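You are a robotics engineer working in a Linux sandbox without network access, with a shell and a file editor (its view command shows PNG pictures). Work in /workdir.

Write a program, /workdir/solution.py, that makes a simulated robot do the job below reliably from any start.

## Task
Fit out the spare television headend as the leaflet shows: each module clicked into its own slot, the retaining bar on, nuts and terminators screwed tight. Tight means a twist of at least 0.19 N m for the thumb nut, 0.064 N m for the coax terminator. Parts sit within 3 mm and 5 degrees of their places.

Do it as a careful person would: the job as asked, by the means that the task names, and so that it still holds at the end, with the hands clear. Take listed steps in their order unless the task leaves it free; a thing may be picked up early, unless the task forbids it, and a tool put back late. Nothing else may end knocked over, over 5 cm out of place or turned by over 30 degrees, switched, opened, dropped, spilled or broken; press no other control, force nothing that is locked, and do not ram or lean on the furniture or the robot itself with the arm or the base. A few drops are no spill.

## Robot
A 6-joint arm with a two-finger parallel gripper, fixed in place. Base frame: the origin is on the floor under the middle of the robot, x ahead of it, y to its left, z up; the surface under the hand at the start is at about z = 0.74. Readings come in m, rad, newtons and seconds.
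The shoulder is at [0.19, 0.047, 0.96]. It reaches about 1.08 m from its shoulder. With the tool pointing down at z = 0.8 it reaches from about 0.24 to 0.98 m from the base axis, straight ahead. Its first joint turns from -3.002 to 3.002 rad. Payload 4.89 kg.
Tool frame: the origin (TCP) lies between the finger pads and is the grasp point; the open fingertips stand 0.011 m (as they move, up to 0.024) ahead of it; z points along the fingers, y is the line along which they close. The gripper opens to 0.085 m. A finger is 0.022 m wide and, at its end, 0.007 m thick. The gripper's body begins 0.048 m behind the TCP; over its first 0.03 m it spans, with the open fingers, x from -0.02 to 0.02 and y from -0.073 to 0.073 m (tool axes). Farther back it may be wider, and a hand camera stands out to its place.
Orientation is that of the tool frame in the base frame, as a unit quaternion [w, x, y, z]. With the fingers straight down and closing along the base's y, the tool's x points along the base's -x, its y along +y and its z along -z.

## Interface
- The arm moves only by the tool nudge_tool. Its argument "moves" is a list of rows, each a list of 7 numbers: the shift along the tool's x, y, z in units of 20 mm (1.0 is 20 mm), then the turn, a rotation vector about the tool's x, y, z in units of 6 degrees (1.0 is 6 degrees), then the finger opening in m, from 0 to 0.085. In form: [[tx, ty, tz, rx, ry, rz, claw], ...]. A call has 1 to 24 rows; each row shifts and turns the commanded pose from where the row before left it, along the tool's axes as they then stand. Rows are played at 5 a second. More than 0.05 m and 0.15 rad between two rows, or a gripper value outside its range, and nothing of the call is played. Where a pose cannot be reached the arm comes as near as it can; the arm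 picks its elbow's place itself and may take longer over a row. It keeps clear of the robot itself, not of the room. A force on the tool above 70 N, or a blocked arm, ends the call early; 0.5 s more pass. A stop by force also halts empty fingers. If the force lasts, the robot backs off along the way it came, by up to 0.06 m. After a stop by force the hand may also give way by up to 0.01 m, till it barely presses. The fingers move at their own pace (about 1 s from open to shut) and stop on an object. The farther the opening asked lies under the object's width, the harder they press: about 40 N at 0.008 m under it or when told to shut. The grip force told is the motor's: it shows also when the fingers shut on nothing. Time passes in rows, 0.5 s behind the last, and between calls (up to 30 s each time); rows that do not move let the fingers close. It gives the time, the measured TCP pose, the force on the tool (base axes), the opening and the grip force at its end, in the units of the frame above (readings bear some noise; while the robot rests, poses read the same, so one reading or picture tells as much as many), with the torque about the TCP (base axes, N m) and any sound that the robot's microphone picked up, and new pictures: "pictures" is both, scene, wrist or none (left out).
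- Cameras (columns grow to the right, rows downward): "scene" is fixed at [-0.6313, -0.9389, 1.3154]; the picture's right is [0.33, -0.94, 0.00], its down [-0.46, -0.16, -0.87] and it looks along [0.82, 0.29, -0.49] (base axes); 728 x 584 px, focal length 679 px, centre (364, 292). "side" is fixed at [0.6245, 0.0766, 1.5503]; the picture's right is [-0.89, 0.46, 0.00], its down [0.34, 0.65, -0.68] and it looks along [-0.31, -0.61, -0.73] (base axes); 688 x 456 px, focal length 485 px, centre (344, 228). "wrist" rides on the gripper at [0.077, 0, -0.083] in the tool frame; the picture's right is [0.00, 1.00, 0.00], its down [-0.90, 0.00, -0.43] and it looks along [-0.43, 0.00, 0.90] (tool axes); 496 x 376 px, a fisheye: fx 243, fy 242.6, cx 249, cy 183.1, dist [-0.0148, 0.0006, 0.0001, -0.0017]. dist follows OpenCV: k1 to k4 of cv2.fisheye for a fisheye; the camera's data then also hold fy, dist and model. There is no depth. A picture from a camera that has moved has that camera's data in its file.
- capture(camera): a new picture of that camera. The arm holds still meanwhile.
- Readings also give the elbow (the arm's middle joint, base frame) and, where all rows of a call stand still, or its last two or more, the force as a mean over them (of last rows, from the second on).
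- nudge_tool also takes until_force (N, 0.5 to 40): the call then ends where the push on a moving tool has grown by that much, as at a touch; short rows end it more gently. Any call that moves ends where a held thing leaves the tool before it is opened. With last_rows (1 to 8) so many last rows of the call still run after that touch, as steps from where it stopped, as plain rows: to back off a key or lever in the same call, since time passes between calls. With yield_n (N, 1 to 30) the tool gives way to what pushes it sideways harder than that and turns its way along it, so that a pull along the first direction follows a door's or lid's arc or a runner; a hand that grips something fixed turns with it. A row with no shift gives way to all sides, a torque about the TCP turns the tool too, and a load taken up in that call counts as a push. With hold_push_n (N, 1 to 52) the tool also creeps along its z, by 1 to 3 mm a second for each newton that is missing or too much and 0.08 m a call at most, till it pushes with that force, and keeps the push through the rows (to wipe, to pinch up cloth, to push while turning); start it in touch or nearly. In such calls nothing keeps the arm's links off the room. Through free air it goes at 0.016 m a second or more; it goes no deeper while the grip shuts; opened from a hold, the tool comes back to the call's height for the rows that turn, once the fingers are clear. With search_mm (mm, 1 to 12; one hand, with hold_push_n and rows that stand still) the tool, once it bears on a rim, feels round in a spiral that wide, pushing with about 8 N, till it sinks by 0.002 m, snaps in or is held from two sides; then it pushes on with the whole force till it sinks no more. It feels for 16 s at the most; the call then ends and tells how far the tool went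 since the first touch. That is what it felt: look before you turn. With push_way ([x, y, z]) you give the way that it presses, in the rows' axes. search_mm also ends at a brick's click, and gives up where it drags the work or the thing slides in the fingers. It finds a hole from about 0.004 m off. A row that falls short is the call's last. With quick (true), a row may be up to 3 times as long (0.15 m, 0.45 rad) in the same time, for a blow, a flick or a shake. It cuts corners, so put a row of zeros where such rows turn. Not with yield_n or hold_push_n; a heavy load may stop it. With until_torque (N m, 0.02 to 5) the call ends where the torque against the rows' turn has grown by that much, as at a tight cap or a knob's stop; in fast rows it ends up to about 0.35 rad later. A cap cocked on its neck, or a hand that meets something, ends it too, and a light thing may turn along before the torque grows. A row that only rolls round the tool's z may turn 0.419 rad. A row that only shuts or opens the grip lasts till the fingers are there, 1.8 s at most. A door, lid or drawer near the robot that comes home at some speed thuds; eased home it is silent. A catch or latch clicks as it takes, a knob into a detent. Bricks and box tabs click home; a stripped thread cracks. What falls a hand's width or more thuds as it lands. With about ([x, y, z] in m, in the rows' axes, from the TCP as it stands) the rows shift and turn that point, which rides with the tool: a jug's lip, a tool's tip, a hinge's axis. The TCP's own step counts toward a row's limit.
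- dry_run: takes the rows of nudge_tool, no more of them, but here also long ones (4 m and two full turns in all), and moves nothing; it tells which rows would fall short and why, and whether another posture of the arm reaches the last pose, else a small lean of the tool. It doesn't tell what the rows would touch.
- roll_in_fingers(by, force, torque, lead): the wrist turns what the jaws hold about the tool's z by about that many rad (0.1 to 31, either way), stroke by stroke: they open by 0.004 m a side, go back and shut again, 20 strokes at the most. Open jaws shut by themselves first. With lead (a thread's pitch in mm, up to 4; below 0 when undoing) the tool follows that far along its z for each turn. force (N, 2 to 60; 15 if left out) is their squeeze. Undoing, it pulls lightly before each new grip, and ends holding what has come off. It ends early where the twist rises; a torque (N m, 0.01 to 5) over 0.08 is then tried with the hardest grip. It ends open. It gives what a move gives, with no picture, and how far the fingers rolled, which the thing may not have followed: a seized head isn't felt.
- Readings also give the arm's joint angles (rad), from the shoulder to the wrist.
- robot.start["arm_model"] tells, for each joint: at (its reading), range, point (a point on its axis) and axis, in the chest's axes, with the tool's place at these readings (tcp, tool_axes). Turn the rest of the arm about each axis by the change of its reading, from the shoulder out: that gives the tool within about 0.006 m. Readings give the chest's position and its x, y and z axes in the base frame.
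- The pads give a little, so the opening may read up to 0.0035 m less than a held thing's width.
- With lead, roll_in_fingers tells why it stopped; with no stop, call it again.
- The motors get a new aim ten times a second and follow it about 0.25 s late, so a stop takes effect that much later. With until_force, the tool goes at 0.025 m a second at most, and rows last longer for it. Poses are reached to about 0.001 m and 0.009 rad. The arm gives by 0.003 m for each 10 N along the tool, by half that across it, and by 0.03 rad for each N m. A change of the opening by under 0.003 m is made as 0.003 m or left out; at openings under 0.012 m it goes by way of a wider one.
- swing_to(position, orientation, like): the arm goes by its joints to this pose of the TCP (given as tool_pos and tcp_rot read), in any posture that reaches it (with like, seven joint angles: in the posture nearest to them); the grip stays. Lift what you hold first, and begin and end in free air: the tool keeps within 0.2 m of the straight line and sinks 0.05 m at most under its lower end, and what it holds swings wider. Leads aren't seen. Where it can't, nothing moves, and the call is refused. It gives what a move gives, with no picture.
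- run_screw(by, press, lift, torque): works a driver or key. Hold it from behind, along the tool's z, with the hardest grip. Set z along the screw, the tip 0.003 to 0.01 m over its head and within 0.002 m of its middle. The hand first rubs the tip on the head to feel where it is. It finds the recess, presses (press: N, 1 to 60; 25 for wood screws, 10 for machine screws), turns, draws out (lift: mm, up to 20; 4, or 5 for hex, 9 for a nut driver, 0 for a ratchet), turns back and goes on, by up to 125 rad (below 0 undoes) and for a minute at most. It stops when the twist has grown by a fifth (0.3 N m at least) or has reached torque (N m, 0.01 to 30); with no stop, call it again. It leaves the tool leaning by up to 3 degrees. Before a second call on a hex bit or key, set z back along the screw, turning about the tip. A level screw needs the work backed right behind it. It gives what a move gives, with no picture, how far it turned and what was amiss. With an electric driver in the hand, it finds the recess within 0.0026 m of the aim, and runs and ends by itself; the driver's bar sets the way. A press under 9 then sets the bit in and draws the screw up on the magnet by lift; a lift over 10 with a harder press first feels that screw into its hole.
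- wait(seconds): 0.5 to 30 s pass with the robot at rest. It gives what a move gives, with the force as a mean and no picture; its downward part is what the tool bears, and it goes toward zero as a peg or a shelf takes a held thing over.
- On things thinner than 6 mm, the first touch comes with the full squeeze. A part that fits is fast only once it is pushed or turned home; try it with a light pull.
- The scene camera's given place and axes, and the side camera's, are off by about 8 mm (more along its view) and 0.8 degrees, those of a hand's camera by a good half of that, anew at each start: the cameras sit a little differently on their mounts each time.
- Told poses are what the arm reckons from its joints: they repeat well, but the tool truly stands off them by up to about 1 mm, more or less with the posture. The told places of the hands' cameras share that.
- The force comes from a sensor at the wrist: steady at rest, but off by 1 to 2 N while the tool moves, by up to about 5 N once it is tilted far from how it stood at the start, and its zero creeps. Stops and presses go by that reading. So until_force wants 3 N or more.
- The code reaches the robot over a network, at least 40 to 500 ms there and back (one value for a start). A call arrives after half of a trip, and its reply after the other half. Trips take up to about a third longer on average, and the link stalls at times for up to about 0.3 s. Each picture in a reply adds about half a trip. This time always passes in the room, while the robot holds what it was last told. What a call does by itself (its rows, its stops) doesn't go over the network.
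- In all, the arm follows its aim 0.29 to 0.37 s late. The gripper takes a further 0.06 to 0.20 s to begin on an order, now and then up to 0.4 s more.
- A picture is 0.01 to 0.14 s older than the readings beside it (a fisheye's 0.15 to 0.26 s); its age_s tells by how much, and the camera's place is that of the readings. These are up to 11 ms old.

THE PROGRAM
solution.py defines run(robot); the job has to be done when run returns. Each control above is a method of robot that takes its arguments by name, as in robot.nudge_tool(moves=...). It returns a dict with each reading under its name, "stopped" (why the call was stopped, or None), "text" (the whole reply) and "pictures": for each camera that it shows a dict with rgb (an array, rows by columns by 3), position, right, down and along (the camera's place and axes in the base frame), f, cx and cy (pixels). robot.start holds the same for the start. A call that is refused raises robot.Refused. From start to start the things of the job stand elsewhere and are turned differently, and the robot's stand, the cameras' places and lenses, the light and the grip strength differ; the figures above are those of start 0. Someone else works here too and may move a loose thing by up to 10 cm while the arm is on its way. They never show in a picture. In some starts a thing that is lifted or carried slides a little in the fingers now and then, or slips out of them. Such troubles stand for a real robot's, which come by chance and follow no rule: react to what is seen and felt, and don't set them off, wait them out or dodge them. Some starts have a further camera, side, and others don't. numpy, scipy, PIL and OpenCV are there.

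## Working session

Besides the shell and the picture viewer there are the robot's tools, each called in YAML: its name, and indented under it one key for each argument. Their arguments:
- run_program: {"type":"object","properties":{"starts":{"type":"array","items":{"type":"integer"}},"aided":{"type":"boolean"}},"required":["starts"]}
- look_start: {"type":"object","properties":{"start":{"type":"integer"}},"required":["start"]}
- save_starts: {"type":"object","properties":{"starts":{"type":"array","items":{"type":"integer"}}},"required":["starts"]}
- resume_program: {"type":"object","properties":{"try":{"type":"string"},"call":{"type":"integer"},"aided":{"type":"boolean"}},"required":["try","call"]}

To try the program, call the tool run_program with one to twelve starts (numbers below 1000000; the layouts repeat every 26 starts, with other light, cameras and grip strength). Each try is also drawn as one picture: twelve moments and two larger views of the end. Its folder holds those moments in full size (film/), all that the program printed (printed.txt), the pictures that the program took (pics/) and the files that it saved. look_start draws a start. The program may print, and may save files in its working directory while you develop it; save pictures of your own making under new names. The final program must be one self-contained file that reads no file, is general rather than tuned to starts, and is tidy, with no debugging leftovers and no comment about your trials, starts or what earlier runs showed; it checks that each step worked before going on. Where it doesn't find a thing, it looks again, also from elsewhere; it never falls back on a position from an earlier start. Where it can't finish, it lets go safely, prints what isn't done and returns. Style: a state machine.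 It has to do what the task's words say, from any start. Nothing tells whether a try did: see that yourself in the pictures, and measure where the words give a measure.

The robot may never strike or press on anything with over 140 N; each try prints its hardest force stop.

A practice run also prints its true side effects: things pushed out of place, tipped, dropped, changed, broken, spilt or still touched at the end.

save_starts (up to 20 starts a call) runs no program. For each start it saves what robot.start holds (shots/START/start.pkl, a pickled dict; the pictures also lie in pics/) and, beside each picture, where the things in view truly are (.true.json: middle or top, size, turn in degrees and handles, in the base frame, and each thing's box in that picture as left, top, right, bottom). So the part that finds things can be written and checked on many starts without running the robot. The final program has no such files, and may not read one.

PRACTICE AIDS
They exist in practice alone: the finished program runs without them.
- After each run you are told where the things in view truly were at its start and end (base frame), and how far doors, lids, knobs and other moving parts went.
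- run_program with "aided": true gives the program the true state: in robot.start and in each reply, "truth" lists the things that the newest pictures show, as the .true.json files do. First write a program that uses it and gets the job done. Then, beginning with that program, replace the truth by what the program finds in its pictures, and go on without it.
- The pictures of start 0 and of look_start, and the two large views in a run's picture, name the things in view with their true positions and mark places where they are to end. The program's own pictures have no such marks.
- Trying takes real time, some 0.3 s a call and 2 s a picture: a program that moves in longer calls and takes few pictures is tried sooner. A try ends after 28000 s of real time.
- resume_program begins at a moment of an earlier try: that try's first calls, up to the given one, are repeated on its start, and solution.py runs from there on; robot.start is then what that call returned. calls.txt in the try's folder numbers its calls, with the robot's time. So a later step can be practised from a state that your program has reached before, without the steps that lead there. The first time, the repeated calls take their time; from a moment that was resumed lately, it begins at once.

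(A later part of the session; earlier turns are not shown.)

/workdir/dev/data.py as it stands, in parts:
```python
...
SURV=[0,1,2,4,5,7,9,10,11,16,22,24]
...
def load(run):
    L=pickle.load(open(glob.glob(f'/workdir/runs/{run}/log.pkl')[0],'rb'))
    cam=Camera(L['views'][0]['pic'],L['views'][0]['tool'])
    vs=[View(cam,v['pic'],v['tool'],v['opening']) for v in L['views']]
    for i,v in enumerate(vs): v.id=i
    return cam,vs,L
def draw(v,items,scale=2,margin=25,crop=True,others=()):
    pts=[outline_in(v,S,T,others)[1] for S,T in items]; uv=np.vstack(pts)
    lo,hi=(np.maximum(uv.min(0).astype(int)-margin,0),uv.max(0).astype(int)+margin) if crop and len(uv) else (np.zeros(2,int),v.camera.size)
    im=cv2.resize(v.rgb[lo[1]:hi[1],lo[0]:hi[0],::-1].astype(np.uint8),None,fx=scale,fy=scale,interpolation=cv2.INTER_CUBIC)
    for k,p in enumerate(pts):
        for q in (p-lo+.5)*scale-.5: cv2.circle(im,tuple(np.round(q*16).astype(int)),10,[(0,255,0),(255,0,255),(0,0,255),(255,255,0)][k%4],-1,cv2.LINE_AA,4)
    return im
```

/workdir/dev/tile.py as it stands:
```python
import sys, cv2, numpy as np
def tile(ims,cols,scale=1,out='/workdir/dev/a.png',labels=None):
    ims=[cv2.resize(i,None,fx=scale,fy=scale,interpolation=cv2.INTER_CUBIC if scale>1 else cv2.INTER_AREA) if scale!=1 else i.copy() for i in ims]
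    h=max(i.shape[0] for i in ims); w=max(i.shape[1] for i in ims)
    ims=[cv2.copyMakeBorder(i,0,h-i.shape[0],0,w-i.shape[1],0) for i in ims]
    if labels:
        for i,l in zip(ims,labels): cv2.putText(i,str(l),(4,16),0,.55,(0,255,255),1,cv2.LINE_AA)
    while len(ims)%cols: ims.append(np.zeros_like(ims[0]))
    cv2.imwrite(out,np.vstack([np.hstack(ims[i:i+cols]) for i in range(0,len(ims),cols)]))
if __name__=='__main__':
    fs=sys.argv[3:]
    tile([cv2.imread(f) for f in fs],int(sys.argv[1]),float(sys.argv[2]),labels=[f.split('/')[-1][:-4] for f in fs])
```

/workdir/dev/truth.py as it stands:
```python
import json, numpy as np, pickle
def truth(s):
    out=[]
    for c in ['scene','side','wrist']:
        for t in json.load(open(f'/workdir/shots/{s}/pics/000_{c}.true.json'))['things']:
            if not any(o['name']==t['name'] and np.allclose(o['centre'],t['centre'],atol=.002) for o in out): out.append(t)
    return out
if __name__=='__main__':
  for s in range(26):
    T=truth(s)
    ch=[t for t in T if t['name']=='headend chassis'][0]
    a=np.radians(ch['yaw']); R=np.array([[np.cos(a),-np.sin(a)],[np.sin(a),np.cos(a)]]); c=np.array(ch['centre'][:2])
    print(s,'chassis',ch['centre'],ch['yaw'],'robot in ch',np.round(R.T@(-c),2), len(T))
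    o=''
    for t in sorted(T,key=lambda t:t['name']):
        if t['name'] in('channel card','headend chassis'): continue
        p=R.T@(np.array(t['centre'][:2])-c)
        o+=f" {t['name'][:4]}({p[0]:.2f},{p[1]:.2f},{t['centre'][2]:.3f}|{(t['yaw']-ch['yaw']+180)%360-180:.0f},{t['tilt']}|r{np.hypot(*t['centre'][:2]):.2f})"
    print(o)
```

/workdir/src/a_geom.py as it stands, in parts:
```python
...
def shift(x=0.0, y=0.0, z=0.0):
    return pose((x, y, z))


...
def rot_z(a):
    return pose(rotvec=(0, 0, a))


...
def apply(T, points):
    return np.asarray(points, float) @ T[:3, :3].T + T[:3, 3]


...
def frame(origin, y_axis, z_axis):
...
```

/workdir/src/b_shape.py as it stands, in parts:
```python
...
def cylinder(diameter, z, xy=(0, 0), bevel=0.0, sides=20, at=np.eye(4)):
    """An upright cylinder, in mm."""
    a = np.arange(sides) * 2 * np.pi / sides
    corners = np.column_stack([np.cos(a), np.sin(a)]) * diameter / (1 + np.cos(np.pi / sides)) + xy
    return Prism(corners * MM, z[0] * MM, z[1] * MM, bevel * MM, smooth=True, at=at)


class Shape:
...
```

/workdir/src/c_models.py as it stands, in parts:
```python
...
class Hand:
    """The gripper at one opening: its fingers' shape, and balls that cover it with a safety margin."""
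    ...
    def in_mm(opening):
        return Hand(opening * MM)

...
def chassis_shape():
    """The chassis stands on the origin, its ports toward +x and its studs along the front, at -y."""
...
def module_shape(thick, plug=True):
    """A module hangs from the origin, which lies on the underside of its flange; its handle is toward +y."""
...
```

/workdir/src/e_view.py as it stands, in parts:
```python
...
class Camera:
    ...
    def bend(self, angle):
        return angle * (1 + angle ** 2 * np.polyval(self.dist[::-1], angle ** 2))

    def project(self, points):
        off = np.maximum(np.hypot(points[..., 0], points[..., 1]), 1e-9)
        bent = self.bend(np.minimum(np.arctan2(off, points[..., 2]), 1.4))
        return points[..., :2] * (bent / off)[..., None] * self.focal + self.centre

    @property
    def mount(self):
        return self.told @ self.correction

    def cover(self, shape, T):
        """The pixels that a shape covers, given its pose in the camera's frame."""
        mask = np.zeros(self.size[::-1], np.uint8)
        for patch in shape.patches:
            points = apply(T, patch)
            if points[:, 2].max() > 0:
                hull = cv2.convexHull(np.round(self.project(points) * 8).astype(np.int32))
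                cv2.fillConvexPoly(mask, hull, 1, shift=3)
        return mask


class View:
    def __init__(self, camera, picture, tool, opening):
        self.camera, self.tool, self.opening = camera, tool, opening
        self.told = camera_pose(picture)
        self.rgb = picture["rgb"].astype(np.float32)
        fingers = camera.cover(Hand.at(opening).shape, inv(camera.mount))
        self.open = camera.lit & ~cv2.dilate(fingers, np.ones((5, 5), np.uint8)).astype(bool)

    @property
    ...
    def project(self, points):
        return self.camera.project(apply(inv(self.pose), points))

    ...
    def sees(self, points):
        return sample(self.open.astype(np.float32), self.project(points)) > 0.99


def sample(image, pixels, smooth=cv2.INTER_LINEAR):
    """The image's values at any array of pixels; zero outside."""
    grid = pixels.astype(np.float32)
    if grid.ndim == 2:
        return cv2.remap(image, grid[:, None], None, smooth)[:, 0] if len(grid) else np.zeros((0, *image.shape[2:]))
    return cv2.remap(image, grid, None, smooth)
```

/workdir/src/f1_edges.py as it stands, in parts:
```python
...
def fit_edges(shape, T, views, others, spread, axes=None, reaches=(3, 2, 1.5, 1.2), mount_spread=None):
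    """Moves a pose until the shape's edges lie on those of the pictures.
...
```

```bash
cd /workdir/dev && cat > t6.py <<'E'
from data import *
cal=pickle.load(open('cal.pkl','rb')); out=[]
for s in SURV:
    cam,vs,L=load(f'011_start{s}'); cam.correction=cal[s][1]
    v=vs[3]; H=Hand.at(v.opening); S=Shape(*H.shape.prisms[:2]); res=[]
    for v in vs[2:10]:
        v.open=cam.lit&(np.arange(376)[:,None]<275)
        T,sup=fit_edges(S,v.tool,[v],[],(2,2,2,.01,.01,.01),axes=v.tool,reaches=(3,2,1.5,1.2)); res.append((inv(v.tool)@T)[:3,3]*1e3)
    print(s,v.opening,np.median(res,0).round(1),np.std(res,0).round(1),sup.round(2))
    out.append(draw(vs[3],[(S,vs[3].tool)],2,12))
tile(out,4)
E
OMP_NUM_THREADS=1 python3 t6.py
```

```text
0 0.0851 [-0.2 -0.6  0.5] [0.5 0.5 1.3] 0.43
1 0.0853 [-0.5 -0.2 -0.1] [1.  0.5 0.9] 0.49
2 0.0852 [0.9 0.4 0.6] [0.8 0.3 0.8] 0.52
4 0.0853 [ 0.4  0.6 -1.4] [0.5 0.3 1.3] 0.44
5 0.0853 [-0.3  0.1  1.6] [0.5 0.4 1.4] 0.46
7 0.0851 [ 0.8 -0.4  0.2] [0.5 0.4 1.2] 0.43
9 0.0852 [ 0.5 -0.1 -0.1] [0.8 0.4 0.9] 0.43
10 0.0851 [-0.2 -0.2  0.1] [0.6 0.3 0.5] 0.41
11 0.0851 [-0.4  0.6 -0.5] [0.7 0.3 0.3] 0.51
16 0.0851 [0.1 0.3 0.5] [0.5 0.2 0.5] 0.34
22 0.0852 [ 0.3 -0.4  0.4] [0.6 0.3 0.5] 0.36
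24 0.0851 [-0.2 -0.5  0.6] [0.7 0.4 0.7] 0.41
```

View /workdir/dev/a.png

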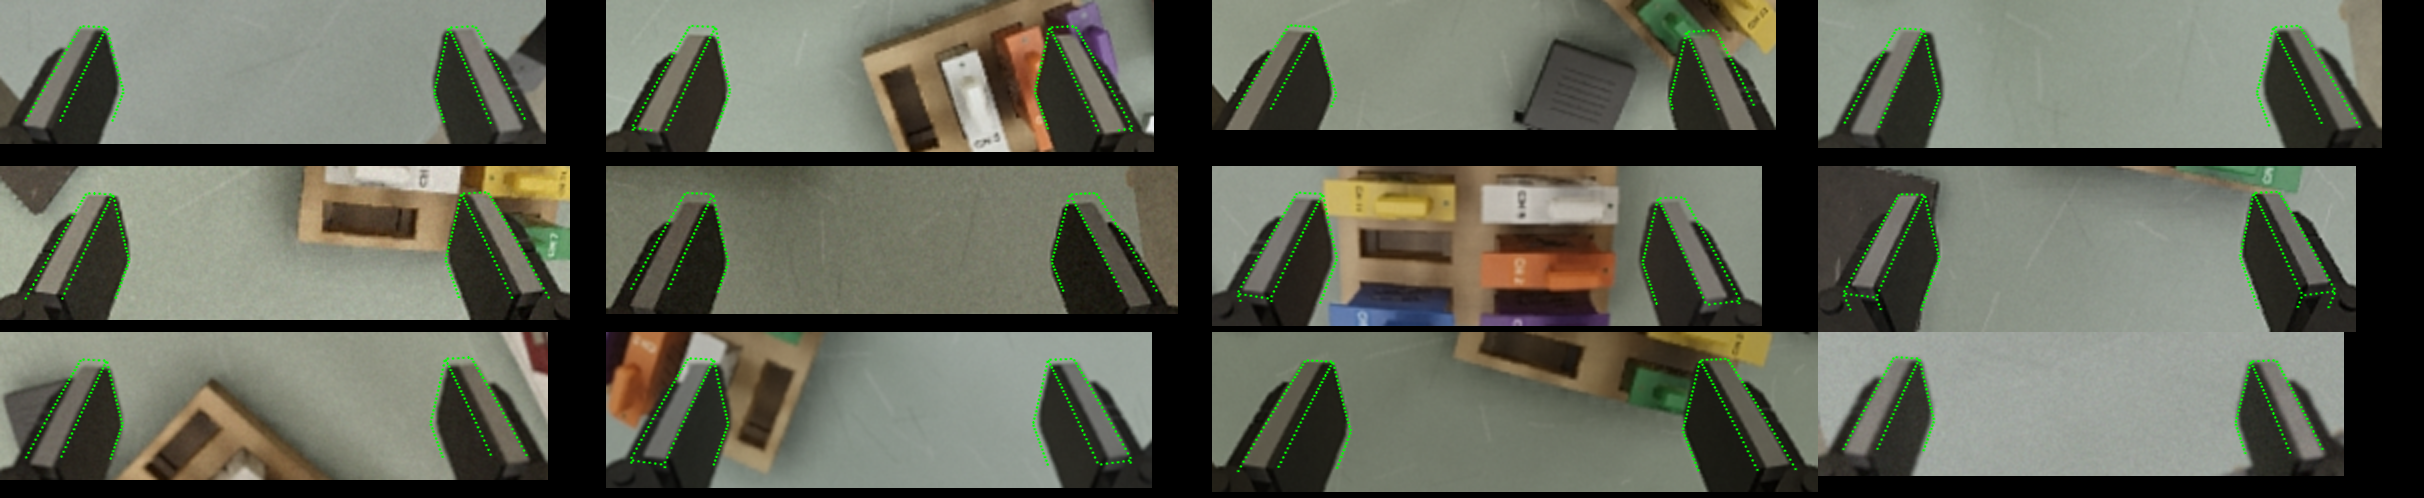

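```bash
cd /workdir && python3 - <<'E'
p='/workdir/src/e_view.py'; s=open(p).read()
s=s.replace('''        fingers = camera.cover(Hand.at(opening).shape, inv(camera.mount))
        self.open = camera.lit & ~cv2.dilate(fingers, np.ones((5, 5), np.uint8)).astype(bool)
''','''
    @property
    def open(self):
        return self.camera.past_fingers(round(self.opening / MM), tuple(np.round(self.camera.mount, 3).ravel()))
''')
s=s.replace('''    def cover(self, shape, T):
        """The pixels that a shape''','''    @functools.lru_cache(maxsize=64)
    def past_fingers(self, opening_mm, mount):
        """1 for the pixels that show the room, 0 for the fingers and the lens's rim."""
        fingers = self.cover(Hand.in_mm(opening_mm).shape, inv(np.reshape(mount, (4, 4))))
        return (self.lit & (cv2.dilate(fingers, np.ones((5, 5), np.uint8)) == 0)).astype(np.float32)

    def cover(self, shape, T):
        """The pixels that a shape''')
s=s.replace("sample(self.open.astype(np.float32), self","sample(self.open, self")
open(p,'w').write(s)
E
cat > dev/gt.py <<'E'
from data import *
cal=pickle.load(open('/workdir/dev/cal.pkl','rb'))
SH=dict(power=module_shape(44),fan=module_shape(34),filler=module_shape(22,False),card=module_shape(22),
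 bar=Shape(box(319,15,14)),nut=Shape(cylinder(25,(0,17),bevel=1)),term=Shape(cylinder(15,(0,20),bevel=1)),cstand=Shape(box(180,220,(0,36))),mstand=Shape(box(131,110,(0,36))),chassis=chassis_shape())
CARDS=dict(purple=(69,55),orange=(23,55),white=(-23,55),blue=(69,-55),yellow=(-23,-55),green=(-69,-55))
def lying(c,az,up):
    z=np.array([np.cos(az),np.sin(az),0]); return frame(c,np.cross(z,UP*up),z)
def rough(s,CH):
    T=truth(s); out=[('chassis','chassis',[CH]),('mstand','mstand',[CH@shift(.2975,.07)])]
    cards=[t for t in T if t['name']=='channel card']; a=cards[0]['yaw']*DEG
    c=np.mean([t['centre'] for t in cards],0); ST=shift(*c[:2],.74)@rot_z(a)@shift(0,.002)
    out.append(('cstand','cstand',[ST]))
    for n,xy in CARDS.items(): out.append((n,'card',[ST@shift(xy[0]*MM,xy[1]*MM,.0855)]))
    for t in T:
        c=np.array(t['centre']); a=t['yaw']*DEG; n=t['name']
        k={'power module':'power','fan module':'fan','blank filler':'filler'}.get(n)
        if k: out.append((k,k,[lying(c,a+f,u)@shift(0,.002,.0225 if k=='filler' else .0265) for f in(0,np.pi) for u in(1,-1)]))
        if n=='retaining bar': out.append(('bar','bar',[shift(*c)@rot_z(a)]))
        if n=='thumb nut': out.append(('nut','nut',[shift(*c[:2],.74)]))
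        if n=='coax terminator': out.append(('term','term',[lying(c,a,1)@shift(z=-.01)]))
    return out
if __name__=='__main__':
  G={}
  for s in SURV:
    cam,vs,L=load(f'011_start{s}'); CH,cam.correction=cal[s]; R=rough(s,CH); res=[]; msg=''
    for i,(n,k,Ts) in enumerate(R):
        if n=='chassis': res.append((n,k,CH)); continue
        oth=[(SH[k2],T2[0]) for j,(_,k2,T2) in enumerate(R) if j!=i]
        c=apply(Ts[0],SH[k].centre); use=sorted([v for v in vs[1:] if v.sees(c[None])[0]],key=lambda v:np.linalg.norm(v.eye-c))[:6]
        fits=[fit_edges(SH[k],T,use,oth,(2,2,1,1,1,1) if n!='filler' else (2,2,3,6,6,2),reaches=(3,2,1.5,1.2)) for T in Ts]
        b=int(np.argmax([f[1] for f in fits])); T,sup=fits[b]; res.append((n,k,T))
        msg+=f' {n[:3]}{b if len(Ts)>1 else ""}:{sup:.2f}/{np.linalg.norm(apply(T,SH[k].centre)-apply(Ts[b],SH[k].centre))*1e3:.1f}'
    print(s,msg); G[s]=res
  pickle.dump(G,open('gt.pkl','wb'))
E
cd dev && OMP_NUM_THREADS=1 python3 gt.py
```

```text
0  mst:0.92/0.3 cst:0.44/1.9 pur:0.29/1.5 ora:0.32/1.6 whi:0.29/1.5 blu:0.29/1.6 yel:0.48/5.1 gre:0.46/3.7 bar:0.96/2.1 pow2:0.76/2.1 fan2:0.80/1.9 fil2:0.79/2.3 nut:0.78/2.4 nut:0.73/1.3 ter:0.86/1.2 ter:0.77/2.0
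1  mst:0.91/0.3 cst:0.57/0.6 pur:0.32/2.5 ora:0.30/0.3 whi:0.36/0.8 blu:0.31/1.8 yel:0.33/0.9 gre:0.37/0.6 bar:0.96/1.0 pow2:0.76/0.1 fan2:0.79/0.3 fil2:0.81/2.1 nut:0.78/1.0 nut:0.82/0.5 ter:0.89/0.3 ter:0.84/0.3
2  mst:0.90/0.6 cst:0.65/1.4 pur:0.36/1.1 ora:0.35/1.5 whi:0.35/0.7 blu:0.34/1.4 yel:0.43/3.7 gre:0.33/2.1 bar:0.98/1.8 pow2:0.77/1.2 fan2:0.80/1.1 fil2:0.87/1.7 nut:0.74/1.6 nut:0.83/0.6 ter:0.84/1.1 ter:0.88/1.7
4  mst:0.90/0.6 cst:0.55/1.7 pur:0.24/1.7 ora:0.32/1.9 whi:0.35/1.1 blu:0.37/2.8 yel:0.31/3.5 gre:0.32/1.3 bar:0.94/1.9 pow2:0.62/2.4 fan2:0.80/3.0 fil2:0.78/2.6 nut:0.71/1.4 nut:0.79/1.8 ter:0.80/1.4 ter:0.76/1.7
5  mst:0.91/0.9 cst:0.56/1.6 pur:0.29/1.2 ora:0.43/4.3 whi:0.58/3.5 blu:0.68/6.5 yel:0.53/3.9 gre:0.58/1.3 bar:0.97/1.6 pow2:0.76/2.2 fan2:0.80/1.6 fil2:0.78/2.9 nut:0.85/1.3 nut:0.84/1.2 ter:0.93/1.3 ter:0.82/1.2
7  mst:0.95/0.7 cst:0.55/1.9 pur:0.34/2.4 ora:0.39/1.0 whi:0.36/1.9 blu:0.32/1.3 yel:0.32/0.9 gre:0.29/1.9 bar:0.98/2.1 pow2:0.73/2.6 fan2:0.83/2.9 fil2:0.79/3.2 nut:0.91/2.4 nut:0.86/2.3 ter:0.77/2.3 ter:0.87/1.8
9  mst:0.94/0.9 cst:0.51/1.9 pur:0.29/2.1 ora:0.31/1.8 whi:0.38/2.9 blu:0.29/1.6 yel:0.72/6.8 gre:0.49/4.7 bar:0.95/2.3 pow2:0.68/3.3 fan2:0.80/3.1 fil3:0.24/1.8 nut:0.77/2.4 nut:0.80/1.5 ter:0.85/3.4 ter:0.78/1.3
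10  mst:0.91/0.8 cst:0.91/6.9 pur:0.59/5.1 ora:0.48/3.9 whi:0.55/3.5 blu:0.60/5.9 yel:0.57/3.8 gre:0.45/1.5 bar:0.98/1.3 pow2:0.80/2.4 fan2:0.85/2.8 fil2:0.84/2.9 nut:0.81/1.3 nut:0.84/2.0 ter:0.87/1.2 ter:0.83/2.0
11  mst:0.93/0.8 cst:0.47/1.4 pur:0.32/1.1 ora:0.30/0.8 whi:0.37/0.9 blu:0.30/1.2 yel:0.33/0.6 gre:0.34/0.9 bar:0.94/0.9 pow2:0.72/2.0 fan2:0.75/1.1 fil2:0.80/1.1 nut:0.75/1.0 nut:0.78/1.3 ter:0.87/1.1 ter:0.74/1.6
16  mst:0.87/0.8 cst:0.47/1.4 pur:0.26/2.2 ora:0.24/1.7 whi:0.28/2.1 blu:0.27/1.2 yel:0.26/1.5 gre:0.29/1.1 bar:0.96/2.4 pow2:0.64/3.1 fan2:0.77/3.1 fil2:0.78/2.6 nut:0.74/2.1 nut:0.72/3.3 ter:0.82/1.9 ter:0.88/3.3
22  mst:0.93/0.3 cst:0.54/2.2 pur:0.28/1.8 ora:0.30/1.4 whi:0.82/5.9 blu:0.29/1.6 yel:0.60/6.1 gre:0.44/2.4 bar:0.99/2.3 pow2:0.70/1.2 fan2:0.82/2.0 fil2:0.21/4.8 nut:0.77/2.0 nut:0.83/1.8 ter:0.83/2.2 ter:0.84/2.2
24  mst:0.91/0.5 cst:0.48/0.6 pur:0.28/0.8 ora:0.27/1.1 whi:0.18/1.3 blu:0.30/1.3 yel:0.47/4.7 gre:0.33/1.4 bar:0.90/1.6 pow2:0.68/2.4 fan2:0.71/2.2 fil2:0.77/3.1 nut:0.68/1.8 nut:0.70/1.6 ter:0.72/2.1 ter:0.78/0.5
```

```bash
cd /workdir/dev && sed -i 's/@shift(0,.002)$/@shift(-.00767,.002)/' gt.py && OMP_NUM_THREADS=1 python3 gt.py | cut -c1-130 && cat > t7.py <<'E'
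from gt import *
G=pickle.load(open('gt.pkl','rb'))
import matplotlib
E
python3 -c "import matplotlib" 2>&1 | tail -1; cat > t7.py <<'E'
from gt import *
G=pickle.load(open('gt.pkl','rb'))
# ortho mosaics at table level, chassis frame
out=[]
for s in SURV:
    cam,vs,L=load(f'011_start{s}'); CH,cam.correction=cal[s]
    X,Y=np.meshgrid(np.arange(-.85,.85,.003),np.arange(.7,-.55,-.003)); P=apply(CH,np.dstack([X,Y,0*X]))
    best=np.full(X.shape,9.); im=np.zeros((*X.shape,3))
    for v in vs[:-6]:
        uv=v.project(P); ok=sample(v.open,uv)>.99; d=np.linalg.norm(P-v.eye,axis=2); m=ok&(d<best); best[m]=d[m]; im[m]=sample(v.rgb,uv)[m]
    im=im[:,:,::-1].astype(np.uint8).copy(); r=np.hypot(P[...,0]-.06,P[...,1]); im[np.abs(r-1.05)<.002]=(0,255,255)
    out.append(im)
tile(out,4,labels=SURV)
E
python3 t7.py
```

```text
0  mst:0.92/0.3 cst:0.86/2.0 pur:0.77/2.0 ora:0.76/1.5 whi:0.75/1.3 blu:0.81/2.0 yel:0.80/1.5 gre:0.82/1.4 bar:0.96/2.1 pow2:0.76/
1  mst:0.91/0.3 cst:0.93/1.0 pur:0.82/0.7 ora:0.81/0.6 whi:0.84/0.6 blu:0.80/0.4 yel:0.80/0.8 gre:0.79/0.8 bar:0.96/1.0 pow2:0.76/
2  mst:0.90/0.6 cst:0.94/1.6 pur:0.76/1.3 ora:0.83/0.9 whi:0.81/1.0 blu:0.79/1.1 yel:0.84/0.6 gre:0.77/1.2 bar:0.98/1.8 pow2:0.77/
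4  mst:0.90/0.6 cst:0.82/1.8 pur:0.78/1.3 ora:0.84/1.4 whi:0.80/1.4 blu:0.74/1.2 yel:0.83/1.0 gre:0.79/1.2 bar:0.94/1.9 pow2:0.62/
5  mst:0.91/0.9 cst:0.88/1.6 pur:0.79/1.6 ora:0.82/1.6 whi:0.90/1.2 blu:0.78/1.6 yel:0.85/1.3 gre:0.83/1.6 bar:0.97/1.6 pow2:0.76/
7  mst:0.95/0.7 cst:0.90/2.7 pur:0.75/1.9 ora:0.85/1.9 whi:0.82/2.0 blu:0.76/2.0 yel:0.80/2.3 gre:0.82/2.3 bar:0.98/2.1 pow2:0.73/
9  mst:0.94/0.9 cst:0.93/2.5 pur:0.79/2.0 ora:0.84/1.9 whi:0.85/2.4 blu:0.79/1.6 yel:0.85/2.1 gre:0.85/2.1 bar:0.95/2.3 pow2:0.68/
10  mst:0.91/0.8 cst:0.92/1.8 pur:0.83/1.1 ora:0.85/1.1 whi:0.88/1.1 blu:0.85/1.2 yel:0.84/1.2 gre:0.90/0.9 bar:0.98/1.3 pow2:0.80
11  mst:0.93/0.8 cst:0.88/0.9 pur:0.73/0.9 ora:0.79/0.9 whi:0.80/0.9 blu:0.76/1.3 yel:0.83/1.1 gre:0.80/0.6 bar:0.94/0.9 pow2:0.72
16  mst:0.87/0.8 cst:0.84/2.4 pur:0.79/2.4 ora:0.76/1.8 whi:0.78/1.6 blu:0.79/2.5 yel:0.82/2.5 gre:0.83/1.9 bar:0.96/2.4 pow2:0.64
22  mst:0.93/0.3 cst:0.87/2.1 pur:0.73/1.6 ora:0.80/1.7 whi:0.83/2.0 blu:0.76/0.9 yel:0.80/1.5 gre:0.78/1.8 bar:0.99/2.3 pow2:0.70
24  mst:0.91/0.5 cst:0.78/1.8 pur:0.65/0.7 ora:0.77/1.1 whi:0.76/0.9 blu:0.67/1.4 yel:0.79/1.2 gre:0.70/1.4 bar:0.90/1.6 pow2:0.68
ModuleNotFoundError: No module named 'matplotlib'
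```

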